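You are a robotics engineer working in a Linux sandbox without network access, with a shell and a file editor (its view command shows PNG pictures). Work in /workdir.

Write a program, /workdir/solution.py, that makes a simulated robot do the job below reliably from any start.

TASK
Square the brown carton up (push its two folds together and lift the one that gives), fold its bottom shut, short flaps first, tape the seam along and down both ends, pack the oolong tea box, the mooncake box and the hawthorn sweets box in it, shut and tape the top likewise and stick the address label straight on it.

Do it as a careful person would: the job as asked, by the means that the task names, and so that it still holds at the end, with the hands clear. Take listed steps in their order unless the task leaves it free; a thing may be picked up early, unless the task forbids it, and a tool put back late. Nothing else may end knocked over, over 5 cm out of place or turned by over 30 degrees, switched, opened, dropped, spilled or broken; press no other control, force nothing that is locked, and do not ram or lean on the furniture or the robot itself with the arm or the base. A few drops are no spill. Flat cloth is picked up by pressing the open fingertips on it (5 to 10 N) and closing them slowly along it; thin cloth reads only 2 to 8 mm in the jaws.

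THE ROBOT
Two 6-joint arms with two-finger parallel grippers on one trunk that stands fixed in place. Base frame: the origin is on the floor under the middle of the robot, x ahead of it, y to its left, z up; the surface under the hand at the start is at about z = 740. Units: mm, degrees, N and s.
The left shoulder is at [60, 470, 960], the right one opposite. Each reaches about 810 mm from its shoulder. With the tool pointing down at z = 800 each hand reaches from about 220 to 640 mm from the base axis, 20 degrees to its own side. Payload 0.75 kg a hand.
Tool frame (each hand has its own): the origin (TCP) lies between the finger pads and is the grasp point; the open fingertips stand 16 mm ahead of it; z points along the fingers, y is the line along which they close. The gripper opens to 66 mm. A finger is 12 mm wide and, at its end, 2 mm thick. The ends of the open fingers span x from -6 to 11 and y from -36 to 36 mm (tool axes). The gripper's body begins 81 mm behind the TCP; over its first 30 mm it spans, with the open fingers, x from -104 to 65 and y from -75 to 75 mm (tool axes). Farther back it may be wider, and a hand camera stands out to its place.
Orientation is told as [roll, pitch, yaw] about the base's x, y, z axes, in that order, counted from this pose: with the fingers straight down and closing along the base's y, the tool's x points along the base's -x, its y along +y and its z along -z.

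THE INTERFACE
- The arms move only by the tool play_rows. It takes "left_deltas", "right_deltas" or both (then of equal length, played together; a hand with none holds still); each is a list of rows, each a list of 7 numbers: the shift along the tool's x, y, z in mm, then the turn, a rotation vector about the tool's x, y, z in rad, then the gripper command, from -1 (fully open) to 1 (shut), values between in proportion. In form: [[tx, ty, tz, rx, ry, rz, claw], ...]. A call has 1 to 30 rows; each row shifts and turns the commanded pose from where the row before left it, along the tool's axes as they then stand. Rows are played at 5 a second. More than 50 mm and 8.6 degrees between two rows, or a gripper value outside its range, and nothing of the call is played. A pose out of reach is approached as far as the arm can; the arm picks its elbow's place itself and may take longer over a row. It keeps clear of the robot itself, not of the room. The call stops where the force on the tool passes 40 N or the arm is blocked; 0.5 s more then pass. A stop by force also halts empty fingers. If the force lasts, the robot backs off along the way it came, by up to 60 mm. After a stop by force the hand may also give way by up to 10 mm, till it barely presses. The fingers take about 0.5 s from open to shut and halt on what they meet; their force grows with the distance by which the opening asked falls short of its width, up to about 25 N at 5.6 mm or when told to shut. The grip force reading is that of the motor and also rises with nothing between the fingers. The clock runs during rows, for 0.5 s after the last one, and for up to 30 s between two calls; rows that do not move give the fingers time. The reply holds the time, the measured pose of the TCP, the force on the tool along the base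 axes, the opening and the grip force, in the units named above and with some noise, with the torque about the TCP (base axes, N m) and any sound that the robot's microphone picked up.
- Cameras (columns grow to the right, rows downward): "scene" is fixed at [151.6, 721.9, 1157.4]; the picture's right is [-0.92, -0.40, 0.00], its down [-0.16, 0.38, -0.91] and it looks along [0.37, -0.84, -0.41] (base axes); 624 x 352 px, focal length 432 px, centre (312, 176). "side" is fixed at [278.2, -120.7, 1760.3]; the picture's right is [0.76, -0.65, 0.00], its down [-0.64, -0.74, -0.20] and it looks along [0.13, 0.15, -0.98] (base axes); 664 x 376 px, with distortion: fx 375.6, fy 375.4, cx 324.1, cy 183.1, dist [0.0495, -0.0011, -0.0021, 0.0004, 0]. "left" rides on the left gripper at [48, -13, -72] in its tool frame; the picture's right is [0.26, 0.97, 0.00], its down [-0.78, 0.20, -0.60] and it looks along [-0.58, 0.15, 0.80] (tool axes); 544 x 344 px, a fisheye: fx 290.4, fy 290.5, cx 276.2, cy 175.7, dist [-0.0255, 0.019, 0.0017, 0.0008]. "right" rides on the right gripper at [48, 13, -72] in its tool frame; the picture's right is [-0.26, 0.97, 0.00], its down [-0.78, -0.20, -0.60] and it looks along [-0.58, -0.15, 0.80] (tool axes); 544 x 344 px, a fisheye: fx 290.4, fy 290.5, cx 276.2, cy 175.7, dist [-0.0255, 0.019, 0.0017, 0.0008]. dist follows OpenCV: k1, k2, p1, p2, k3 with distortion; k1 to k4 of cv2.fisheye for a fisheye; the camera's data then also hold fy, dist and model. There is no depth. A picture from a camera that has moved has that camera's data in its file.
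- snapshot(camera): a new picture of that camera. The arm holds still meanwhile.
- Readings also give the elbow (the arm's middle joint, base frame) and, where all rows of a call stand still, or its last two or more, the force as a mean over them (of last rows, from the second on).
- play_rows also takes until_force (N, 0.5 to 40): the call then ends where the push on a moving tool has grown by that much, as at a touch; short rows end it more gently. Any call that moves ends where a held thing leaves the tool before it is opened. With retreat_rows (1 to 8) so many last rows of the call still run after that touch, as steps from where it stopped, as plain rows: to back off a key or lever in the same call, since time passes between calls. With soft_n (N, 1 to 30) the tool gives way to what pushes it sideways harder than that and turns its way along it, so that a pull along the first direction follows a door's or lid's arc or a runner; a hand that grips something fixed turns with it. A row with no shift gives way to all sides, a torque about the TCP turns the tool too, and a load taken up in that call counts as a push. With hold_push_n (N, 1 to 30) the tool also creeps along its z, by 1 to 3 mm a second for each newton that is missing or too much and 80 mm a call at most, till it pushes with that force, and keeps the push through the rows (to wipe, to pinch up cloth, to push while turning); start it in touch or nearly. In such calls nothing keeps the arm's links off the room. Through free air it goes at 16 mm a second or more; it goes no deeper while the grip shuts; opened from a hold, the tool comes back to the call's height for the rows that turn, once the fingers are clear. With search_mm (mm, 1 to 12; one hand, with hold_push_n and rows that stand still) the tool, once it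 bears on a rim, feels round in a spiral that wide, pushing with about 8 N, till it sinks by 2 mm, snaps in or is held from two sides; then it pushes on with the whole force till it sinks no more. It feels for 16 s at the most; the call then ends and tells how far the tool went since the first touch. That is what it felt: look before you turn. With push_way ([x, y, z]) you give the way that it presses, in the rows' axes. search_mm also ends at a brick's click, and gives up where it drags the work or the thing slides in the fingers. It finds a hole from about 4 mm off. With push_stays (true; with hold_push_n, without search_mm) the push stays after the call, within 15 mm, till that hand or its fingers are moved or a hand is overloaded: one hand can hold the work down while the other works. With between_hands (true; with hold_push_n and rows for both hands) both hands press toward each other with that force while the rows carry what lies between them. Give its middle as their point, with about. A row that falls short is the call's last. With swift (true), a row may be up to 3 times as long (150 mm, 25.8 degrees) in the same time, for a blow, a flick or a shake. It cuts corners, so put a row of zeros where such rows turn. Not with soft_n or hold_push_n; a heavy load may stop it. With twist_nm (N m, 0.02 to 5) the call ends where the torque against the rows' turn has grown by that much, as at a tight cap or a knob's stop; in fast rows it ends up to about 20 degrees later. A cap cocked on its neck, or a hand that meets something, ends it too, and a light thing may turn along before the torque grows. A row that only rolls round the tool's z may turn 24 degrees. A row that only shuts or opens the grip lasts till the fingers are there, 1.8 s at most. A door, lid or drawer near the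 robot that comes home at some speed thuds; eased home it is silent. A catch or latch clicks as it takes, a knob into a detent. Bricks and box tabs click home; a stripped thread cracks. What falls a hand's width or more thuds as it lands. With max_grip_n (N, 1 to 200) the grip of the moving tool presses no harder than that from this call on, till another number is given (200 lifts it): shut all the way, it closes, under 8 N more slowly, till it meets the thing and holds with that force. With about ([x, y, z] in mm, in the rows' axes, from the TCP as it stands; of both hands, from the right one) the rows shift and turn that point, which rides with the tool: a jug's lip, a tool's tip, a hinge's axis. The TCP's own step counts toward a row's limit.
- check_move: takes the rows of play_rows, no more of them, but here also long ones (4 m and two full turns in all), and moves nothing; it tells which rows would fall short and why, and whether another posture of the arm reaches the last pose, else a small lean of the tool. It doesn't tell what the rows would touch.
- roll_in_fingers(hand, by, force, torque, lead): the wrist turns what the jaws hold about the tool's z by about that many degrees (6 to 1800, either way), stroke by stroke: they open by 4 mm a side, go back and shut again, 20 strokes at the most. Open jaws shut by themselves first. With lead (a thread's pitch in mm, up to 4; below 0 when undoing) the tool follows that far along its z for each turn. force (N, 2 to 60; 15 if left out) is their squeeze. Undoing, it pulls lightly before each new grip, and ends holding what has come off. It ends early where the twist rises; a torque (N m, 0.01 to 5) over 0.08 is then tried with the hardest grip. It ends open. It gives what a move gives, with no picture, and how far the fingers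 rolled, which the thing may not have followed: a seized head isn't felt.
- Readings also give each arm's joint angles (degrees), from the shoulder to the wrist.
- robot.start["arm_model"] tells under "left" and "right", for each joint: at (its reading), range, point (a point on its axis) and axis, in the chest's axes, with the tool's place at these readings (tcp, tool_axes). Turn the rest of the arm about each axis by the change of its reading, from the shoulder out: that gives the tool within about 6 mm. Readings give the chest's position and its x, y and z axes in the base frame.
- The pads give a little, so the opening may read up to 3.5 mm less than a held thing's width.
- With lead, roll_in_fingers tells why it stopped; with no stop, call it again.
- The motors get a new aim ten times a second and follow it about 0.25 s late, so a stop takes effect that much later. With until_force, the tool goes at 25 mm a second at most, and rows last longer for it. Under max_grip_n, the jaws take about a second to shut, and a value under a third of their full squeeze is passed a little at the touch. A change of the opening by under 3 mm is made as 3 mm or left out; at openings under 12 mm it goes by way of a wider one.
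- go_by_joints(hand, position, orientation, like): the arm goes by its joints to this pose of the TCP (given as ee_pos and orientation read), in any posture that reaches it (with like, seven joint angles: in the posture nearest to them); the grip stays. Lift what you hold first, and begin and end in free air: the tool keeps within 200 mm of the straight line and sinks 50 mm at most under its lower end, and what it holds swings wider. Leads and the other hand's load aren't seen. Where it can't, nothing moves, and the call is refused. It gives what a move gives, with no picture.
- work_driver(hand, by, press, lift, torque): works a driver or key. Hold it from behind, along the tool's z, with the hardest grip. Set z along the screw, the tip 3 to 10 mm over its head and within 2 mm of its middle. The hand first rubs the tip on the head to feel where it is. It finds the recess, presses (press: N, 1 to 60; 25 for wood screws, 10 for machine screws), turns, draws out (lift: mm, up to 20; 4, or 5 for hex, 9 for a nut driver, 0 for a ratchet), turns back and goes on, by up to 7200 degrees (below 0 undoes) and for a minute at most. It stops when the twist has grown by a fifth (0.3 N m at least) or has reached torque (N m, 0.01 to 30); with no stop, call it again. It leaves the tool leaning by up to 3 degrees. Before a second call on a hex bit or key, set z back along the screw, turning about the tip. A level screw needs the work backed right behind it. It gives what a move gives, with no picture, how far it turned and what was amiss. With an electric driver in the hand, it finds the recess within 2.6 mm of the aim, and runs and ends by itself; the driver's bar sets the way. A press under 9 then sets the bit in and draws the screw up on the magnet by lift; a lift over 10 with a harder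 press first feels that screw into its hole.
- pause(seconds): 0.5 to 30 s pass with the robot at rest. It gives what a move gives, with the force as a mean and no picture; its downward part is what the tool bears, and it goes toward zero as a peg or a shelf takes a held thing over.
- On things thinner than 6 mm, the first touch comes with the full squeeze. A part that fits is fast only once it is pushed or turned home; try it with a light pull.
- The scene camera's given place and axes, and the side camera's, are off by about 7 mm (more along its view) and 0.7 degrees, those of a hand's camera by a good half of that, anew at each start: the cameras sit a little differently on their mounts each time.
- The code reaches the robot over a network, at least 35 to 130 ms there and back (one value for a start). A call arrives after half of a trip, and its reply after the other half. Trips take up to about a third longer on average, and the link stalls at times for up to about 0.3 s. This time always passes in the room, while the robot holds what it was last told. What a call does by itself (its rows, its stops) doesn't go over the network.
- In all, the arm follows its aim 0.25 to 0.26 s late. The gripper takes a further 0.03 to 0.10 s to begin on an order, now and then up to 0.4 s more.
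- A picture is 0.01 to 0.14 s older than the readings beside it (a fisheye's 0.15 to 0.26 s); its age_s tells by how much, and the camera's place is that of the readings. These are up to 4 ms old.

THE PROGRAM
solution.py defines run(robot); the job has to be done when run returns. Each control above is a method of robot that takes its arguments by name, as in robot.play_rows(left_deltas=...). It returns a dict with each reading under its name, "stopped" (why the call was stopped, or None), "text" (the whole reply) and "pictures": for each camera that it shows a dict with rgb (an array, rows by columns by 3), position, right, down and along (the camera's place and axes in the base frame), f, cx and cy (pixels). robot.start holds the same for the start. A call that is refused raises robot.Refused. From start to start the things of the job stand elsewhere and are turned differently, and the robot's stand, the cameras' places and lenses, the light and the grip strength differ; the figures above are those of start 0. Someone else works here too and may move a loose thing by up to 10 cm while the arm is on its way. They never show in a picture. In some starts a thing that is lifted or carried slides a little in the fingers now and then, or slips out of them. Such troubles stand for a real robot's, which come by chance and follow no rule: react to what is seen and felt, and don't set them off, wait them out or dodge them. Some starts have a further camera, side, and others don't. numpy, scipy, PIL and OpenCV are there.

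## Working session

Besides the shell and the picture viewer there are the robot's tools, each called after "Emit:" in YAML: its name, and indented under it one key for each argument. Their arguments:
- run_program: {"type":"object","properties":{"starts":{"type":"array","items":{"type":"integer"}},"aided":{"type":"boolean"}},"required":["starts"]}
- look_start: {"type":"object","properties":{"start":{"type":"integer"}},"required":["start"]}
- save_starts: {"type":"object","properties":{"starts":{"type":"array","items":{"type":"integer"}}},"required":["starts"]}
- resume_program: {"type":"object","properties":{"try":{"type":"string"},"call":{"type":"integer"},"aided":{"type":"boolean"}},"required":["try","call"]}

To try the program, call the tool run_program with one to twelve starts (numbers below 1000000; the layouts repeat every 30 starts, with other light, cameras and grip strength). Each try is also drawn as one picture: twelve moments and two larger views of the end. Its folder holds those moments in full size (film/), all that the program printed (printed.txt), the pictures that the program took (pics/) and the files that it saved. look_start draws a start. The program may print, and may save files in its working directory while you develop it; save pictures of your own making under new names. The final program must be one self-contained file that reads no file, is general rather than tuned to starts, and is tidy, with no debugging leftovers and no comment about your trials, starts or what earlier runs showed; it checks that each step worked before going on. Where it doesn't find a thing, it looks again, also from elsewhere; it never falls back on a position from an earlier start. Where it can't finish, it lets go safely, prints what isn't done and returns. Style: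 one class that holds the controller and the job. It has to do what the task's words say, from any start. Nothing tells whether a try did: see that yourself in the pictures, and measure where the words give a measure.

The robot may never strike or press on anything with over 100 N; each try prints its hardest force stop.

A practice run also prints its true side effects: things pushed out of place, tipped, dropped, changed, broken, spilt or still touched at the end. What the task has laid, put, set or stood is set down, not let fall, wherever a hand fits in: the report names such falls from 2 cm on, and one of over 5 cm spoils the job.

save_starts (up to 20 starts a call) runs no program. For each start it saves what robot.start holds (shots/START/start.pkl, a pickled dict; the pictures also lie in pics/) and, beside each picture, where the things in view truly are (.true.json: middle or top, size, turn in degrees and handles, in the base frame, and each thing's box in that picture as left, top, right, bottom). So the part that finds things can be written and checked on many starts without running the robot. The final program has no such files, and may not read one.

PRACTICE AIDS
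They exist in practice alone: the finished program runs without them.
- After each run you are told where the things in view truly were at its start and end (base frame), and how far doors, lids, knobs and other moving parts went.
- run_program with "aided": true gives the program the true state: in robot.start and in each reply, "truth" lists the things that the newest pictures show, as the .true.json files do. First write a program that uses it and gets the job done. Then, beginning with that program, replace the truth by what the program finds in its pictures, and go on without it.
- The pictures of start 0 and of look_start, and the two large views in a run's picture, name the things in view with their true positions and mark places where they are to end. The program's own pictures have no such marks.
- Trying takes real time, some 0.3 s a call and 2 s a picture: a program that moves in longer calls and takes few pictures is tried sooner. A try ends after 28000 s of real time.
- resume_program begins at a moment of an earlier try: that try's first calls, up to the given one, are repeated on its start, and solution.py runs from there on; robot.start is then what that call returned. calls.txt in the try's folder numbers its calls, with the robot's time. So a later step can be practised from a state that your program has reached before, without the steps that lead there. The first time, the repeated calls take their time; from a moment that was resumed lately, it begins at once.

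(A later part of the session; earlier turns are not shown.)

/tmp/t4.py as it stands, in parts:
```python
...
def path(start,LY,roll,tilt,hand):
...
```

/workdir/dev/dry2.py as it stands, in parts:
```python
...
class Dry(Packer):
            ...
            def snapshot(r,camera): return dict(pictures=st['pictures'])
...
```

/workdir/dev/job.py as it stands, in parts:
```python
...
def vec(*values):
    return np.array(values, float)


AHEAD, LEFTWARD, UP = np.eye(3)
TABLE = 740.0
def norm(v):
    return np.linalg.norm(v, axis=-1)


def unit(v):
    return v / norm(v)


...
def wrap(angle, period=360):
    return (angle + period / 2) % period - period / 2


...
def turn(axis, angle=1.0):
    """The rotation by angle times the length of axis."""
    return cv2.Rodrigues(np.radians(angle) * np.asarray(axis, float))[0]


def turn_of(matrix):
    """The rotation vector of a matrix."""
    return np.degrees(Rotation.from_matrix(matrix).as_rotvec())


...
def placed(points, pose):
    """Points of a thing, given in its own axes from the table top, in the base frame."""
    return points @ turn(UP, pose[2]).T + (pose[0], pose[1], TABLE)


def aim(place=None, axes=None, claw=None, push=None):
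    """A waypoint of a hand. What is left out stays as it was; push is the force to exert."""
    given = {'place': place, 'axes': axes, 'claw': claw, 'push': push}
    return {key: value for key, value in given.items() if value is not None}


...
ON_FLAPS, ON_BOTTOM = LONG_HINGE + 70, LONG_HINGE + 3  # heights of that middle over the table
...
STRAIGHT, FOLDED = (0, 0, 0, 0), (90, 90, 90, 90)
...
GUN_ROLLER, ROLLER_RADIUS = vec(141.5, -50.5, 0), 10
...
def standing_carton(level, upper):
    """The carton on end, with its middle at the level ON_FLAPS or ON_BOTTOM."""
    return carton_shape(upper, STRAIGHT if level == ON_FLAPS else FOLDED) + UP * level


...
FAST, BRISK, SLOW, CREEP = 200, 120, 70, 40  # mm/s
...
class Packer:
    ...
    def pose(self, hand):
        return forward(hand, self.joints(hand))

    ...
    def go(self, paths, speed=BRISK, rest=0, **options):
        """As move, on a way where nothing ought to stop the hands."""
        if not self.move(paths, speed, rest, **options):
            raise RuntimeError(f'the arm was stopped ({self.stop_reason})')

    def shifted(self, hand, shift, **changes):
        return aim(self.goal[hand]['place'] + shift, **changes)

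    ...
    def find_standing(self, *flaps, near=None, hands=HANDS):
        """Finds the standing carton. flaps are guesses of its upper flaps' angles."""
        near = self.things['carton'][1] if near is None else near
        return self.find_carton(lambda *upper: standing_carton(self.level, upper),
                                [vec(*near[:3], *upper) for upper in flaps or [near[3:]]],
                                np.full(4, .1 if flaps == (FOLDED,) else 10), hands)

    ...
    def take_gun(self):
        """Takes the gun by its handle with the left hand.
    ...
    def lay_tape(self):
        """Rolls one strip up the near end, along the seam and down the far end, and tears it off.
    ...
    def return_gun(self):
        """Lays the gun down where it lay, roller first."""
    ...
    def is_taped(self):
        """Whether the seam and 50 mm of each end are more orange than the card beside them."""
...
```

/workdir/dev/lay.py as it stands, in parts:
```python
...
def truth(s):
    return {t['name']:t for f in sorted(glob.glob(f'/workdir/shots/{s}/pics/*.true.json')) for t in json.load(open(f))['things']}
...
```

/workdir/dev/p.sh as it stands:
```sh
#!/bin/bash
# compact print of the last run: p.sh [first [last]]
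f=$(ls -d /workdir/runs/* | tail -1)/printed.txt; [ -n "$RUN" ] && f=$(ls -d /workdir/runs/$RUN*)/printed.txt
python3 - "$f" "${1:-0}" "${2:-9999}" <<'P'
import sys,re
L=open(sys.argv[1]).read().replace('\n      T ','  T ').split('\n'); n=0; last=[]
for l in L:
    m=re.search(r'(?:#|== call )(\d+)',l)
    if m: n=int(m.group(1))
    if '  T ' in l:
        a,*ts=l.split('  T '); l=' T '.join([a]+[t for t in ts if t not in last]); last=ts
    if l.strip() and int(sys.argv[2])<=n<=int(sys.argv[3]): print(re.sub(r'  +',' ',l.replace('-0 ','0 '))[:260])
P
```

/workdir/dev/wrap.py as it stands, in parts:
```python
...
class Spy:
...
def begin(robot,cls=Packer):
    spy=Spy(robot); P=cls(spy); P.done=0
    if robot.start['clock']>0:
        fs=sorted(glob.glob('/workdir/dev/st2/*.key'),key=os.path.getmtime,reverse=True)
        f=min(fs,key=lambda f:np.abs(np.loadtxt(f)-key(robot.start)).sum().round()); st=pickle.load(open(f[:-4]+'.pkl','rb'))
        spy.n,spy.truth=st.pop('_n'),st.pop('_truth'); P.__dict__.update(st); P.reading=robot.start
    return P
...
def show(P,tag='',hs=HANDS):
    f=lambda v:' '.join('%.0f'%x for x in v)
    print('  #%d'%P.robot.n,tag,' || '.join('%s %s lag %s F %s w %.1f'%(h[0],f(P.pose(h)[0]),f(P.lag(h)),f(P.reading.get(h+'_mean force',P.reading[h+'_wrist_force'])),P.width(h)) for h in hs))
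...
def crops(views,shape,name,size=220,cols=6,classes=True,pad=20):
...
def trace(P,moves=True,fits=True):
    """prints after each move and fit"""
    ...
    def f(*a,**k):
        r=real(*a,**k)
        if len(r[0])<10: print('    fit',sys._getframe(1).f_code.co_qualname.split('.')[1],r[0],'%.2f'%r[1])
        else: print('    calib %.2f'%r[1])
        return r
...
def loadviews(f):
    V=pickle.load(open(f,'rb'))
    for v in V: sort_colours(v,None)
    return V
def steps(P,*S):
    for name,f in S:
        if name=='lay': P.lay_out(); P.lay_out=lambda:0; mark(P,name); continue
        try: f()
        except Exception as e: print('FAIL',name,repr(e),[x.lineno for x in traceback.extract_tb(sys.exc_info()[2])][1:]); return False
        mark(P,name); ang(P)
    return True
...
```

Emit:
resume_program:
  try: "079_start7"
  call: 420
  aided: true

```text
start 7: the program ran to its end; ended at 892 s after 142 calls; force stops 0; side effects: none; picture: runs/080_start7/film.png
truly, at the start (base frame, mm): brown carton middle [420.0, 109.0, 742.0], turned -88.0 degrees; oolong tea box middle [336.0, -268.0, 760.0], turned 60.0 degrees; brown carton inside top [375.0, 107.0, 813.0], turned -88.0 degrees; mooncake box middle [459.0, -354.0, 758.0], turned 76.0 degrees; hawthorn sweets box middle [320.0, -436.0, 756.0], turned -87.0 degrees; address label middle [651.0, -282.0, 815.0], turned -79.0 degrees; brown carton left bottom flap middle [336.0, 135.0, 748.0], turned to 0.0 degrees (shut 90.0, open 0.0); brown carton front bottom flap middle [334.0, 105.0, 742.0], turned to 0.0 degrees (shut 90.0, open 0.0); brown carton left wall middle [419.0, 139.0, 748.0], turned to 2.0 degrees (shut 90.0, open 0.0); brown carton back bottom flap middle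 [339.0, -35.0, 751.0], turned to 0.0 degrees (shut 90.0, open 0.0); brown carton back wall middle [426.0, -31.0, 751.0], turned to 178.0 degrees (shut 90.0, open 0.0); brown carton right bottom flap middle [345.0, -65.0, 744.0], turned to -0.0 degrees (shut 90.0, open 0.0); brown carton left top flap middle [501.0, 142.0, 748.0], turned to 0.0 degrees (shut 90.0, open 0.0); brown carton front top flap middle [506.0, 112.0, 742.0], turned to 0.0 degrees (shut 90.0, open 0.0); brown carton right wall middle [427.0, -62.0, 744.0], turned to 2.0 degrees (shut 90.0, open 0.0); brown carton back top flap middle [512.0, -28.0, 751.0], turned to 0.0 degrees (shut 90.0, open 0.0)
truly, at the end (base frame, mm): brown carton middle [289.0, 92.0, 792.0], turned 50.0 degrees; address label middle [357.0, 40.0, 845.0], turned -40.0 degrees; brown carton right top flap middle [388.0, 98.0, 839.0], turned to 90.0 degrees (shut 90.0, open 0.0); brown carton front top flap middle [317.0, 69.0, 843.0], turned to 90.3 degrees (shut 90.0, open 0.0); brown carton right wall middle [411.0, 125.0, 792.0], turned to 88.7 degrees (shut 90.0, open 0.0); brown carton back top flap middle [374.0, 25.0, 843.0], turned to 90.4 degrees (shut 90.0, open 0.0); brown carton left top flap middle [303.0, -3.0, 839.0], turned to 90.0 degrees (shut 90.0, open 0.0); brown carton left wall middle [280.0, -31.0, 792.0], turned to 88.7 degrees (shut 90.0, open 0.0); red tape gun middle [445.0, 357.0, 769.0], turned 11.0 degrees; brown carton back wall middle [402.0, 2.0, 792.0], turned to 91.3 degrees (shut 90.0, open 0.0)
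truly, parts that move: brown carton left bottom flap turns from 90 (shut) to 0 (open) degrees: 0 at the start, 0 to 90 on the way, 89.7 at the end; brown carton front bottom flap turns from 90 (shut) to 0 (open) degrees: 0 at the start, 0 to 90.3 on the way, 90 at the end; brown carton left wall turns from 90 (shut) to 0 (open) degrees: 2 at the start, 2 to 88.7 on the way, 88.7 at the end; brown carton back bottom flap turns from 90 (shut) to 0 (open) degrees: 0 at the start, 0 to 90.3 on the way, 90 at the end; brown carton back wall turns from 90 (shut) to 0 (open) degrees: 178 at the start, 91.3 to 178 on the way, 91.3 at the end; brown carton right bottom flap turns from 90 (shut) to 0 (open) degrees: -0 at the start, -0 to 90 on the way, 89.7 at the end; brown carton left top flap turns from 90 (shut) to 0 (open) degrees: 0 at the start, 0 to 141.5 on the way, 90 at the end; brown carton front top flap turns from 90 (shut) to 0 (open) degrees: 0 at the start, -63 to 90.4 on the way, 90.3 at the end
```

```bash
cd /workdir; dev/p.sh
```

```text
 fit find_carton [352. 40.9 46.4 -67. 0.3 -53. 0.8] 0.87
 fit find_carton [351.9 42.3 46.9 -67.1 133.1 -53.1 86.8] 0.91
 #444 fold_long_fl:1277 l 249 241 857 lag 1 3 -3 F 1 1 1 w 0.0 || r 541 -53 833 lag 0 0 6 F -4 -2 2 w 0.0
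 #445 fold_long_fl:1278 l 294 197 853 lag 0 2 -3 F -2 3 1 w 0.0 || r 496 -15 835 lag 1 -4 -3 F 8 4 -1 w 0.0
 #446 fold_long_fl:1279 l 377 117 860 lag -3 2 -4 F -7 8 12 w 0.0 || r 414 64 862 lag 3 -4 -2 F 4 -1 8 w 0.0
 #447 fold_long_fl:1282 l 379 115 859 lag -1 1 0 F -3 2 13 w 0.0 || r 414 65 862 lag 3 -4 0 F -1 -8 12 w 0.0
 #448 fold_long_fl:1285 r 399 75 874 lag 8 -2 2 F 8 3 0 w 60.5
 #449 fold_long_fl:1286 r 394 75 862 lag 3 -2 -2 F 4 -2 16 w 60.5
 #450 fold_long_fl:1287 l 338 156 957 lag 2 0 -3 F 3 -3 -1 w 0.0
 fit find_carton [350.3 49.7 49.2 90. 90. 90. 90. ] 0.92
== call 455 t=709 shut T 296 94 792 y49 t90 kb=90 kt=90 fb=90 ft=90 lb=89 lt=90 lw=88 rb=89 rt=90
 fit find_gun [436.6 356.1 11.2] 0.62
 fit take_gun [437.6 356.2 10.3] 0.82
 fit gauge_gun [8.4 0.2 1.2 0.2 1.3 0. ] 0.73
 #473 lay_tape:1445 l 208 67 1083 lag 0 3 -3 F -2 4 -6 w 21.8
 #474 lay_tape:1446 l 226 -69 1052 lag 2 2 2 F 0 6 -6 w 21.8
 #475 lay_tape:1448 l 244 -96 986 lag 2 0 5 F -1 0 -2 w 21.8
 !!#476 ['heard: rip']
 #476 lay_tape:1449 l 272 -73 971 lag 18 9 -11 F -4 -13 -5 w 23.7
 !!#477 ['heard: rip, snap, rip']
 #477 lay_tape:1450 l 267 -75 1031 lag 13 7 -11 F -1 -2 -7 w 23.0
 #478 lay_tape:1454 l 268 -75 1062 lag 14 6 -9 F -1 0 -7 w 21.8
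 !!#479 ['heard: rip']
 #479 lay_tape:1456 l 277 -56 1052 lag 1 1 -7 F 0 -6 5 w 21.8
 #480 lay_tape:1459 r 393 -69 930 lag 2 3 -3 F 4 3 -1 w 60.2
 !!#481 ['heard: rip, snap']
 #481 lay_tape:1460 l 390 76 1057 lag -1 0 -6 F 3 -5 6 w 21.8
 !!#485 ['heard: rip']
 #485 lay_tape:1462 l 548 250 878 lag -6 -15 3 F 0 4 0 w 23.0
 !!#486 ['heard: snap']
 #486 lay_tape:1466 l 567 278 982 lag 4 1 -6 F 0 1 -6 w 23.0
 #487 lay_tape:1467 l 524 228 1079 lag 2 0 -6 F 1 0 -6 w 22.7 || r 303 -8 951 lag -1 3 -3 F 0 -1 -2 w 60.2
 fit find_carton [347.4 44.3 49.1 90. 90. 90. 90. ] 0.89
False [ 6.7 6.7 7.8 9.2 10.6 10. 2.5 0.1 0.1 0.3 0.1 0.3 6.2 6. 2.8]
== call 522 t=821 tape T 293 91 792 y49 t90 kb=90 kt=90 fb=90 ft=90 lb=89 lt=90 lw=88 rb=89 rt=90
 fit find_feeder [ 647.9 -284.3 10.9] 0.95
 #528 take_label:1608 r 335 -314 1067 lag 0 3 2 F 4 2 1 w 30.4
 #530 take_label:1610 r 553 -304 818 lag -2 -1 -1 F -2 -2 4 w 30.4
 #531 take_label:1611 r 554 -301 819 lag 0 1 0 F -4 -2 2 w 30.4
 #532 take_label:1612 r 595 -293 817 lag 1 1 0 F -4 -1 2 w 30.4
 #533 take_label:1613 r 593 -294 814 lag 0 0 -3 F 4 2 -3 w 30.4
 #534 take_label:1613 r 594 -298 815 lag 0 -3 -2 F 4 1 -4 w 30.4
 #535 take_label:1613 r 593 -293 817 lag -1 1 0 F 3 2 -4 w 30.4
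 #536 take_label:1614 r 595 -293 824 lag 1 2 7 F 2 1 -1 w 0.0
 #537 take_label:1615 r 495 -311 850 lag 0 2 0 F 4 2 -4 w 0.0
 #538 take_label:1616 r 495 -312 955 lag -1 2 0 F 0 -1 -4 w 0.0
 #539 stick_label:1630 r 336 17 953 lag -3 1 5 F -2 -4 1 w 0.0
 #540 stick_label:1631 r 338 17 948 lag 0 1 0 F -2 -4 2 w 0.0
 #541 stick_label:1632 l 375 59 993 lag 3 2 -2 F -3 4 -1 w 22.4
 #542 stick_label:1633 r 322 -4 864 lag 2 2 2 F 1 2 2 w 0.0
 #543 stick_label:1634 l 375 56 879 lag 3 0 -1 F 1 -1 2 w 0.0
 #544 stick_label:1635 l 374 57 861 lag 2 1 -4 F 3 -2 15 w 0.0
 #545 stick_label:1636 r 321 -4 862 lag 1 1 0 F 1 2 0 w 12.2
 #546 stick_label:1637 r 282 -51 864 lag 1 0 -3 F 2 4 -4 w 12.2
 #547 stick_label:1638 r 268 -66 976 lag 0 0 -1 F 0 0 -2 w 12.2
 #550 stick_label:1641 l 352 31 883 lag 3 1 -2 F -2 5 0 w 0.0
 #551 stick_label:1642 l 351 31 861 lag 2 2 -4 F 2 -3 15 w 0.0
 #552 stick_label:1641 l 328 3 885 lag 2 0 0 F -2 6 0 w 0.0
 #553 stick_label:1642 l 327 3 860 lag 1 0 -5 F 2 -2 15 w 0.0
 #554 stick_label:1641 l 386 72 881 lag 1 1 -4 F 4 -5 -1 w 0.0
 #555 stick_label:1642 l 388 73 861 lag 3 2 -4 F 1 -1 14 w 0.0
 #556 stick_label:1643 l 389 72 959 lag 4 1 -6 F 0 0 -2 w 0.0 T address label [357.0, 40.0, 845.0] yaw=-40.0 tilt=0 foot_top_z=[844.0, 846.0] T label feeder [676.0, -277.0, 777.0] yaw=-79.0 tilt=0 foot_top_z=[740.0, 815.0]
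== call 562 t=892 label T 289 92 792 y50 t90 kb=90 kt=90 fb=90 ft=90 lb=89 lt=90 lw=88 rb=89 rt=90
```

```bash
cd /workdir; python3 - <<'E'
import sys; sys.path.insert(0,'dev')
from wrap import *
fs=sorted(glob.glob('runs/080_start7/views*.pkl')); print([f[-7:-4] for f in fs])
V=loadviews(fs[-1])
sh=placed(standing_carton(ON_BOTTOM,FOLDED),(345,46,50)); crops(V,sh,'v/s.png',size=400,cols=4,classes=False,pad=5)
E
```

```text
['432', '443', '454', '459', '461', '472', '501', '506', '511', '516', '521', '527', '561']
```

View /workdir/v/s.png

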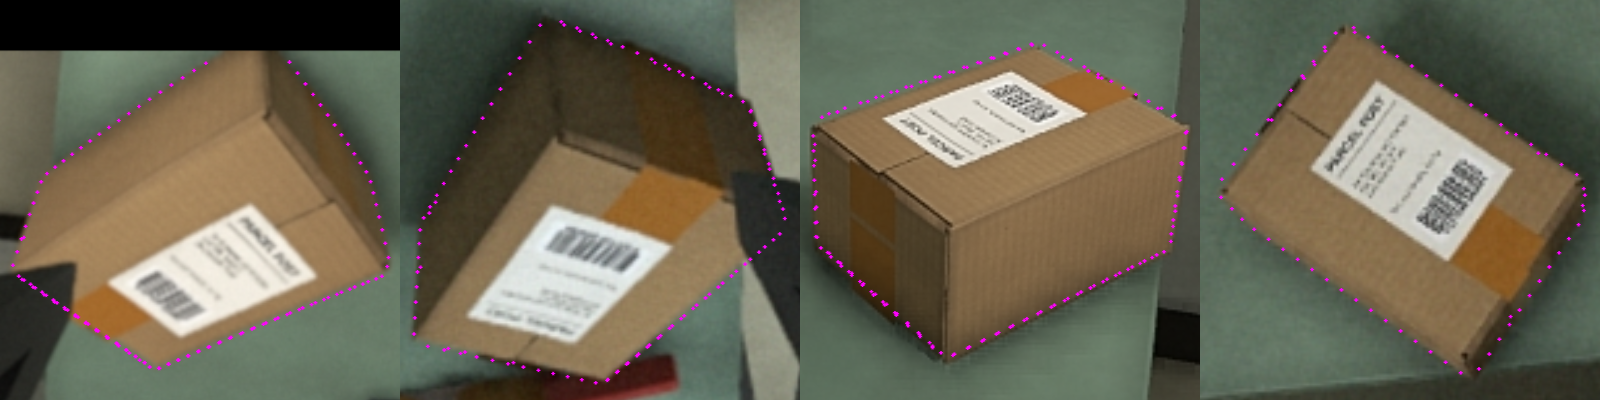

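```bash
cd /workdir; RUN=066 dev/p.sh 196 232 | cut -c1-200; RUN=065 dev/p.sh 172 300 | grep -v fit | cut -c1-200 | head -50
```

```text
 #198 lay_tape:1392 l 206 64 1148 lag 0 -1 -1 F 0 6 -8 w 21.8
 #199 lay_tape:1393 l 219 -71 1113 lag 2 0 1 F -1 7 -7 w 21.8
 #200 lay_tape:1395 l 235 -96 1049 lag 0 0 5 F 0 -6 -2 w 21.8
 #201 lay_tape:1396 l 267 -76 1034 lag 19 6 -10 F -2 -12 -3 w 23.7
 !!#202 ['heard: rip']
 #202 lay_tape:1397 l 263 -77 1106 lag 15 6 1 F -2 8 -7 w 23.0
 #203 lay_tape:1401 l 262 -78 1136 lag 14 5 2 F -2 9 -8 w 22.1
 !!#204 ['heard: rip']
 #204 lay_tape:1403 l 272 -56 1118 lag 0 1 -4 F 0 -7 8 w 21.8
 #205 lay_tape:1406 r 392 -72 1001 lag 2 1 0 F 4 4 -1 w 60.2
 !!#206 ['heard: rip, rip, rip, rip']
 #206 lay_tape:1407 l 388 69 1122 lag -1 0 -4 F 2 -3 5 w 21.8
 !!#209 ['heard: rip, rip']
 !!#210 ['heard: rip']
 #210 lay_tape:1409 l 549 241 944 lag -7 -11 3 F 3 6 -1 w 23.0
 !!#211 ['heard: snap']
 #211 lay_tape:1413 l 568 264 1045 lag 1 1 -7 F 1 0 -6 w 23.0
 #212 lay_tape:1414 l 528 217 1143 lag 4 0 -6 F 0 0 -7 w 23.0 || r 299 -14 1018 lag -2 0 -3 F 0 0 -3 w 60.2
 fit find_carton [347.2 41.5 47.1 90. 90. 90. 90. ] 0.85
taped True [126. 128. 119. 73. 70. 78. 78. 76. 74. 70. 73. 67. 45. 47. 50.]
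== call 232 t=371 seal T 296 94 861 y-133 t90 kb=90 fb=90 lb=90 lw=88 rb=91
== call 172 t=266 long
```

```bash
cd /workdir; cat >> dev/wrap.py <<'E'
def roller(P):
    """true and believed roller in the carton's frame (from the top's middle)"""
    P.robot.snapshot(camera='scene'); t=P.robot.truth.get('red tape gun'); c=P.robot.truth.get('brown carton')
    if not t or P.gun_grip is None: return
    p,Q=P.pose(LEFT); G=Q@P.gun_grip[1]; pose=P.things['carton'][1]
    h=vec(*t['handles'][0])-t['centre']; hm=G@vec(-93.7,-19,0); Gt=turn(np.cross(unit(hm),unit(h)),57.3)@G
    a=pose[2]+wrap(c['yaw']-pose[2],180); Rt=turn(UP,a); side=np.sign((vec(*c['centre'])-placed(0*UP,pose))@Rt[:,1]); mid=vec(*c['centre'])-71.5*side*Rt[:,1]; mid[2]=TABLE+P.level+ON_BOTTOM-(3 if P.level==ON_BOTTOM else 0)
    x=Rt.T@Gt[:,0]; xm=Rt.T@G[:,0]
    print('      T roller',((t['centre']+Gt@GUN_ROLLER-mid)@Rt).round(),'model',((p+Q@P.contact[LEFT]-mid)@Rt).round(),'lean %.0f/%.0f side %.0f'%(np.degrees(np.arctan2(-x[0],-x[2])),np.degrees(np.arctan2(-xm[0],-xm[2])),np.degrees(np.arcsin(x[1]))),'carton',((mid-placed(0*UP,pose))@Rt)[:2].round(),'top',c['centre'][2]-740)
E
cat > solution.py <<'E'
import sys; sys.path.insert(0,'/workdir/dev')
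from wrap import *
import wrap as W
def run(robot):
    P=begin(robot); trace(P,False,True); W.ang=roller
    mv=P.move
    def dense(paths,speed=BRISK,rest=0,**k):
        stack=[f.name for f in traceback.extract_stack()]
        if 'lay_tape' not in stack or set(stack)&{'travel','insist'} or list(paths)!=[LEFT] or speed>CREEP: return mv(paths,speed,rest,**k)
        for w in paths[LEFT]:
            a=P.goal[LEFT]; b={**a,**w}; n=max(1,int(norm(a['place']-b['place'])/25))
            for i in range(1,n+1):
                f=i/n; r=mv({LEFT:[aim(a['place']+f*(b['place']-a['place']),turn(turn_of(b['axes']@a['axes'].T),f)@a['axes'],None,a['push']+f*(b['push']-a['push']))]},speed,0,**k); show(P,'',[LEFT]); roller(P)
                if not r: return False
        return True
    P.move=dense
    def rest():
        P.take_gun(); P.lay_tape(); P.return_gun(); P.find_standing(FOLDED); print(P.is_taped(),P.tape_seen*10)
    steps(P,('tape',rest))
    print('\n'*3000)
E
```

```text
(no output)
```

Emit:
resume_program:
  try: "080_start7"
  call: 455
  aided: true

```text
start 7: the program ran to its end; ended at 807 s after 82 calls; force stops 0; side effects: none; picture: runs/081_start7/film.png
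truly, at the start (base frame, mm): brown carton middle [420.0, 109.0, 742.0], turned -88.0 degrees; oolong tea box middle [336.0, -268.0, 760.0], turned 60.0 degrees; brown carton inside top [375.0, 107.0, 813.0], turned -88.0 degrees; mooncake box middle [459.0, -354.0, 758.0], turned 76.0 degrees; hawthorn sweets box middle [320.0, -436.0, 756.0], turned -87.0 degrees; address label middle [651.0, -282.0, 815.0], turned -79.0 degrees; brown carton left bottom flap middle [336.0, 135.0, 748.0], turned to 0.0 degrees (shut 90.0, open 0.0); brown carton front bottom flap middle [334.0, 105.0, 742.0], turned to 0.0 degrees (shut 90.0, open 0.0); brown carton left wall middle [419.0, 139.0, 748.0], turned to 2.0 degrees (shut 90.0, open 0.0); brown carton back bottom flap middle [339.0, -35.0, 751.0], turned to 0.0 degrees (shut 90.0, open 0.0); brown carton back wall middle [426.0, -31.0, 751.0], turned to 178.0 degrees (shut 90.0, open 0.0); brown carton right bottom flap middle [345.0, -65.0, 744.0], turned to -0.0 degrees (shut 90.0, open 0.0); brown carton left top flap middle [501.0, 142.0, 748.0], turned to 0.0 degrees (shut 90.0, open 0.0); brown carton front top flap middle [506.0, 112.0, 742.0], turned to 0.0 degrees (shut 90.0, open 0.0); brown carton right wall middle [427.0, -62.0, 744.0], turned to 2.0 degrees (shut 90.0, open 0.0); brown carton back top flap middle [512.0, -28.0, 751.0], turned to 0.0 degrees (shut 90.0, open 0.0)
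truly, at the end (base frame, mm): brown carton middle [294.0, 91.0, 792.0], turned 49.0 degrees; address label middle [651.0, -282.0, 815.0], turned -79.0 degrees; brown carton left top flap middle [305.0, -5.0, 839.0], turned to 90.0 degrees (shut 90.0, open 0.0); brown carton front top flap middle [321.0, 67.0, 843.0], turned to 90.3 degrees (shut 90.0, open 0.0); brown carton back top flap middle [377.0, 22.0, 843.0], turned to 90.3 degrees (shut 90.0, open 0.0); brown carton left wall middle [282.0, -32.0, 792.0], turned to 88.7 degrees (shut 90.0, open 0.0); brown carton right top flap middle [393.0, 94.0, 839.0], turned to 90.0 degrees (shut 90.0, open 0.0); brown carton back wall middle [404.0, -2.0, 792.0], turned to 91.3 degrees (shut 90.0, open 0.0); brown carton right wall middle [416.0, 121.0, 792.0], turned to 88.7 degrees (shut 90.0, open 0.0); red tape gun middle [351.0, 341.0, 770.0], turned 7.0 degrees; leaflet middle [777.0, 131.0, 873.0], turned -92.0 degrees
truly, parts that move: brown carton left bottom flap turns from 90 (shut) to 0 (open) degrees: 0 at the start, 0 to 89.9 on the way, 89.7 at the end; brown carton front bottom flap turns from 90 (shut) to 0 (open) degrees: 0 at the start, 0 to 90.2 on the way, 90 at the end; brown carton left wall turns from 90 (shut) to 0 (open) degrees: 2 at the start, 2 to 88.7 on the way, 88.7 at the end; brown carton back bottom flap turns from 90 (shut) to 0 (open) degrees: 0 at the start, 0 to 90.2 on the way, 90 at the end; brown carton back wall turns from 90 (shut) to 0 (open) degrees: 178 at the start, 91.3 to 178 on the way, 91.3 at the end; brown carton right bottom flap turns from 90 (shut) to 0 (open) degrees: -0 at the start, -0 to 89.9 on the way, 89.7 at the end; brown carton left top flap turns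 from 90 (shut) to 0 (open) degrees: 0 at the start, 0 to 141.5 on the way, 90 at the end; brown carton front top flap turns from 90 (shut) to 0 (open) degrees: 0 at the start, -50 to 90.4 on the way, 90.3 at the end
```

```bash
cd /workdir; dev/p.sh
```

```text
 fit find_gun [436.5 356. 11.2] 0.64
 fit take_gun [438.2 355.6 10.2] 0.82
 fit gauge_gun [ 6.9 -0.1 -1.5 -0.3 0.9 -0. ] 0.73
 !!#479 ['heard: rip']
 #479 l 271 -72 972 lag 18 8 -8 F -2 -12 -5 w 24.0 T roller [-113. -6. -66.] model [-90. -4. -70.] lean 2/-6 side 0 carton [-2. -1.] top 52.0
 !!#481 ['heard: rip, snap, rip']
 #481 l 272 -71 997 lag 19 9 -11 F -4 -4 -8 w 24.0 T roller [-112. -4. -41.] model [-88. -2. -45.] lean 2/-6 side 0 carton [-2. -1.] top 52.0
 !!#483 ['heard: rip']
 #483 l 272 -71 1025 lag 20 9 -11 F -4 -5 -8 w 24.0 T roller [-112. -4. -13.] model [-88. -2. -17.] lean 2/-6 side 0 carton [-2. -1.] top 52.0
 #485 l 266 -75 1032 lag 14 5 -8 F 0 -1 -7 w 23.4 T roller [-113. -4. -6.] model [-95. -2. -10.] lean 0/-6 side 0 carton [-2. -1.] top 52.0
 !!#487 ['heard: rip']
 #487 l 267 -75 1060 lag 14 5 -10 F 0 -1 -7 w 22.1 T roller [-90. -4. 26.] model [-91. -4. 19.] lean -6/-7 side 0 carton [-2. -1.] top 52.0
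 #489 l 276 -54 1064 lag 0 -1 -6 F 1 -8 -3 w 21.8 T roller [-81. 1. 26.] model [-81. 2. 20.] lean -2/-3 side -1 carton [-2. -1.] top 52.0
 !!#491 ['heard: rip']
 #491 l 275 -53 1049 lag 0 0 -8 F 1 -6 5 w 21.8 T roller [-80. 8. 12.] model [-83. 4. 5.] lean -3/-3 side 1 carton [-2. -1.] top 52.0
 #494 l 292 -32 1050 lag -2 -1 -8 F 1 -6 4 w 21.8 T roller [-54. 12. 13.] model [-60. 6. 5.] lean -3/-2 side 2 carton [-2. -1.] top 52.0
 #496 l 311 -8 1051 lag -2 2 -8 F 2 -6 4 w 21.8 T roller [-29. 12. 12.] model [-34. 8. 5.] lean -1/0 side 1 carton [-2. -1.] top 52.0
 #498 l 329 14 1052 lag -3 2 -8 F 2 -6 4 w 21.8 T roller [-5. 14. 12.] model [-9. 9. 5.] lean 0/1 side 2 carton [-2. -1.] top 52.0
 #500 l 349 36 1053 lag -2 1 -8 F 1 -6 4 w 21.8 T roller [20. 12. 12.] model [15. 6. 5.] lean 2/2 side 1 carton [-2. -1.] top 52.0
 !!#502 ['heard: snap']
 #502 l 367 57 1053 lag -2 1 -7 F 2 -5 4 w 21.8 T roller [43. 11. 12.] model [38. 7. 6.] lean 3/4 side 1 carton [-2. -1.] top 52.0
 #504 l 388 79 1054 lag -1 1 -8 F 2 -5 4 w 21.8 T roller [69. 10. 12.] model [63. 6. 6.] lean 4/5 side 1 carton [-2. -1.] top 52.0
 #508 l 404 98 1054 lag -1 1 -4 F 2 -3 6 w 21.8 T roller [71. 11. 12.] model [65. 5. 6.] lean 11/11 side 1 carton [-2. -1.] top 52.0
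 #510 l 420 118 1052 lag -1 2 -3 F 3 -3 6 w 21.8 T roller [73. 11. 12.] model [68. 5. 6.] lean 18/18 side 1 carton [-2. -1.] top 52.0
 #512 l 438 137 1047 lag 0 1 -4 F -1 0 6 w 21.8 T roller [78. 12. 11.] model [72. 4. 6.] lean 24/24 side 2 carton [-2. -1.] top 52.0
 #514 l 455 157 1041 lag 0 2 -8 F -5 1 0 w 21.8 T roller [84. 11. 11.] model [79. 6. 5.] lean 30/30 side 1 carton [-2. -1.] top 52.0
 !!#516 ['heard: rip']
 #516 l 472 177 1031 lag 1 3 -5 F -2 2 0 w 21.8 T roller [87. 10. 12.] model [84. 5. 5.] lean 37/36 side 1 carton [-2. -1.] top 52.0
 #518 l 487 195 1018 lag -1 2 -5 F -4 1 2 w 21.8 T roller [91. 11. 11.] model [87. 7. 5.] lean 44/43 side 0 carton [-2. -1.] top 52.0
 #520 l 504 214 1006 lag -1 2 -6 F -5 1 -1 w 21.8 T roller [101. 10. 10.] model [95. 6. 5.] lean 49/49 side 0 carton [-2. -1.] top 52.0
 #522 l 523 237 989 lag 0 4 -13 F -5 0 -4 w 21.8 T roller [126. 14. -3.] model [118. 9. -6.] lean 51/52 side 1 carton [-2. -1.] top 52.0
 #524 l 539 257 979 lag -1 3 -12 F -5 0 -4 w 21.8 T roller [141. 13. -3.] model [134. 9. -6.] lean 55/56 side 1 carton [-2. -1.] top 52.0
 #526 l 552 267 948 lag 2 1 2 F -6 0 -3 w 21.8 T roller [138. 4. -18.] model [131. 2. -15.] lean 62/64 side -1 carton [-2. -1.] top 52.0
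 !!#528 ['heard: rip']
 #528 l 542 250 940 lag -5 -11 3 F 6 6 0 w 23.0 T roller [121. 10. -26.] model [104. 2. -10.] lean 61/68 side 2 carton [-2. -1.] top 52.0
 !!#530 ['heard: rip']
 #530 l 544 249 911 lag -5 -15 6 F 1 6 0 w 23.0 T roller [122. 12. -53.] model [102. 0. -34.] lean 62/70 side 3 carton [-2. -1.] top 52.0
 !!#532 ['heard: snap, rip']
 #532 l 545 252 878 lag -6 -15 4 F 0 5 0 w 23.0 T roller [121. 15. -81.] model [102. 2. -61.] lean 64/72 side 4 carton [-2. -1.] top 52.0
 !!#534 ['heard: snap']
 !!#537 ['heard: thud', 'stopped in row 4 (left hand): the held thing left the tool; the commanded pose is now the measured one']
FAIL tape RuntimeError('the arm was stopped (stopped in row 4 (left hand): the held thing left the tool; the commanded pose is now the measured one)') [18, 1478, 646]
```

```bash
cd /workdir; cat > solution.py <<'E'
import sys; sys.path.insert(0,'/workdir/dev')
from wrap import *
import wrap as W
def run(robot):
    P=begin(robot); trace(P,False,True); self=P
    ro=P.rolling
    def rolling(along,height,lean,aside=0,forward=0,down=0):
        return ro(along,height,lean,aside-(.7*down+.7*max(0,-forward)),forward,down)
    P.rolling=rolling
    def rest():
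        P.take_gun(); P.lay_tape(); P.rolling=ro
        self.go({RIGHT:[self.shifted(RIGHT,vec(50,-200,40))]})
        for aside,F in ((-9,12),(0,12),(0,20),(-18,12),(-26,12),(-5,7),(-3,4),(-9,20)):
            self.go({LEFT:[ro(-70,60,0,aside),ro(-70,22,0,aside)]}); r=P.rips
            self.go({LEFT:[ro(-70,10,0,aside,down=F),ro(0,10,0,aside,down=F)]},CREEP); show(P,str((aside,F)),[LEFT]); roller(P)
            self.go({LEFT:[ro(70,10,0,aside,down=F)]},CREEP); self.go({LEFT:[ro(70,110,0,aside)]}); print('   => rips',P.rips-r)
    steps(P,('tape',rest))
    print('\n'*3000)
E
python3 dev/pre.py 455 2>&1 | tail -2
```

```text
dry ok
```

Emit:
resume_program:
  try: "080_start7"
  call: 455
  aided: true

```text
start 7: the program ran to its end; ended at 868 s after 74 calls; force stops 0; side effects: pc gun is still touched; picture: runs/082_start7/film.png
truly, at the start (base frame, mm): brown carton middle [420.0, 109.0, 742.0], turned -88.0 degrees; oolong tea box middle [336.0, -268.0, 760.0], turned 60.0 degrees; brown carton inside top [375.0, 107.0, 813.0], turned -88.0 degrees; mooncake box middle [459.0, -354.0, 758.0], turned 76.0 degrees; hawthorn sweets box middle [320.0, -436.0, 756.0], turned -87.0 degrees; address label middle [651.0, -282.0, 815.0], turned -79.0 degrees; brown carton left bottom flap middle [336.0, 135.0, 748.0], turned to 0.0 degrees (shut 90.0, open 0.0); brown carton front bottom flap middle [334.0, 105.0, 742.0], turned to 0.0 degrees (shut 90.0, open 0.0); brown carton left wall middle [419.0, 139.0, 748.0], turned to 2.0 degrees (shut 90.0, open 0.0); brown carton back bottom flap middle [339.0, -35.0, 751.0], turned to 0.0 degrees (shut 90.0, open 0.0); brown carton back wall middle [426.0, -31.0, 751.0], turned to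 178.0 degrees (shut 90.0, open 0.0); brown carton right bottom flap middle [345.0, -65.0, 744.0], turned to -0.0 degrees (shut 90.0, open 0.0); brown carton left top flap middle [501.0, 142.0, 748.0], turned to 0.0 degrees (shut 90.0, open 0.0); brown carton front top flap middle [506.0, 112.0, 742.0], turned to 0.0 degrees (shut 90.0, open 0.0); brown carton right wall middle [427.0, -62.0, 744.0], turned to 2.0 degrees (shut 90.0, open 0.0); brown carton back top flap middle [512.0, -28.0, 751.0], turned to 0.0 degrees (shut 90.0, open 0.0)
truly, at the end (base frame, mm): brown carton middle [293.0, 91.0, 792.0], turned 49.0 degrees; address label middle [651.0, -282.0, 815.0], turned -79.0 degrees; red tape gun middle [374.0, 65.0, 1106.0], turned 63.0 degrees; brown carton left top flap middle [305.0, -5.0, 839.0], turned to 90.0 degrees (shut 90.0, open 0.0); brown carton left wall middle [282.0, -32.0, 792.0], turned to 88.7 degrees (shut 90.0, open 0.0); brown carton back top flap middle [377.0, 22.0, 843.0], turned to 90.3 degrees (shut 90.0, open 0.0); brown carton back wall middle [404.0, -1.0, 792.0], turned to 91.3 degrees (shut 90.0, open 0.0); brown carton front top flap middle [320.0, 67.0, 843.0], turned to 90.3 degrees (shut 90.0, open 0.0); brown carton right top flap middle [392.0, 94.0, 839.0], turned to 90.0 degrees (shut 90.0, open 0.0); brown carton right wall middle [415.0, 122.0, 792.0], turned to 88.7 degrees (shut 90.0, open 0.0); label feeder middle [676.0, -277.0, 777.0], turned -79.0 degrees
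truly, parts that move: brown carton left bottom flap turns from 90 (shut) to 0 (open) degrees: 0 at the start, 0 to 0 on the way, 0 at the end; brown carton front bottom flap turns from 90 (shut) to 0 (open) degrees: 0 at the start, 0 to 0 on the way, 0 at the end; brown carton left wall turns from 90 (shut) to 0 (open) degrees: 2 at the start, 2 to 88.7 on the way, 88.7 at the end; brown carton back bottom flap turns from 90 (shut) to 0 (open) degrees: 0 at the start, 0 to 0 on the way, 0 at the end; brown carton back wall turns from 90 (shut) to 0 (open) degrees: 178 at the start, 91.3 to 178 on the way, 91.3 at the end; brown carton right bottom flap turns from 90 (shut) to 0 (open) degrees: -0 at the start, -0 to -0 on the way, -0 at the end; brown carton left top flap turns from 90 (shut) to 0 (open) degrees: 0 at the start, 0 to 90.1 on the way, 90 at the end; brown carton front top flap turns from 90 (shut) to 0 (open) degrees: 0 at the start, 0 to 90.4 on the way, 90.3 at the end
```

```bash
cd /workdir; dev/p.sh
```

```text
 fit find_gun [436.5 356.3 11.2] 0.65
 fit take_gun [438.3 355.8 10.2] 0.84
 fit gauge_gun [10.5 0.1 -1. -1. -0.1 -0. ] 0.77
 !!#476 ['heard: rip']
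 !!#477 ['heard: rip, snap, rip']
 !!#478 ['heard: rip']
 !!#481 ['heard: rip, rip, rip, rip']
 !!#484 ['heard: rip, rip']
 !!#485 ['heard: rip, rip']
 !!#486 ['heard: snap']
 !!#490 ['heard: rip, rip']
 #490 (-9, 12) l 343 13 1051 lag -2 0 -13 F 1 -5 2 w 21.8 T roller [22. 8. 13.] model [ 6. -1. 1.] lean -4/0 side 3 carton [-6. -1.] top 52.0
 !!#492 ['heard: rip']
 !!#493 ['heard: snap']
 => rips 3
 #495 (0, 12) l 337 19 1051 lag -1 0 -12 F 2 -5 3 w 21.8 T roller [22. 17. 14.] model [6. 7. 1.] lean -4/0 side 3 carton [-6. -1.] top 52.0
 => rips 0
 !!#500 ['heard: rip']
 #500 (0, 20) l 335 19 1053 lag -3 0 -11 F 0 -5 10 w 21.8 T roller [17. 11. 12.] model [5. 8. 3.] lean -3/0 side 1 carton [-6. -1.] top 52.0
 !!#502 ['heard: snap']
 => rips 1
 !!#505 ['heard: rip, rip']
 #505 (-18, 12) l 350 5 1053 lag -1 -2 -10 F 1 -7 4 w 21.8 T roller [ 17. -10. 12.] model [ 5. -13. 3.] lean -3/0 side 1 carton [-6. -1.] top 52.0
 !!#507 ['heard: rip, rip']
 !!#508 ['heard: snap']
 => rips 4
 !!#510 ['heard: rip']
 #510 (-26, 12) l 356 -1 1053 lag -1 -2 -10 F 2 -5 4 w 21.8 T roller [ 17. -21. 12.] model [ 5. -21. 3.] lean -3/0 side 0 carton [-6. -1.] top 52.0
 !!#512 ['heard: snap']
 => rips 1
 !!#515 ['heard: rip']
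 #515 (-5, 7) l 340 11 1053 lag -2 -4 -10 F 2 -7 0 w 21.8 T roller [14. 0. 12.] model [ 2. -2. 3.] lean -2/0 side 0 carton [-6. -1.] top 52.0
 !!#517 ['heard: snap']
 => rips 1
 #520 (-3, 4) l 340 12 1053 lag 0 -5 -10 F 2 -5 -3 w 21.8 T roller [15. 1. 12.] model [ 5. -0. 3.] lean -2/0 side 0 carton [-6. -1.] top 52.0
 => rips 0
 !!#525 ['heard: rip, rip']
 #525 (-9, 20) l 344 11 1052 lag -1 -2 -11 F 0 -5 10 w 21.8 T roller [19. 2. 13.] model [ 5. -3. 3.] lean -3/0 side 2 carton [-6. -1.] top 52.0
 !!#527 ['heard: rip, rip']
 !!#528 ['heard: snap']
 => rips 4
== call 529 t=868 tape T 293 91 792 y49 t90 kb=90 kt=90 fb=90 ft=90 lb=89 lt=90 lw=88 rb=89 rt=90
```

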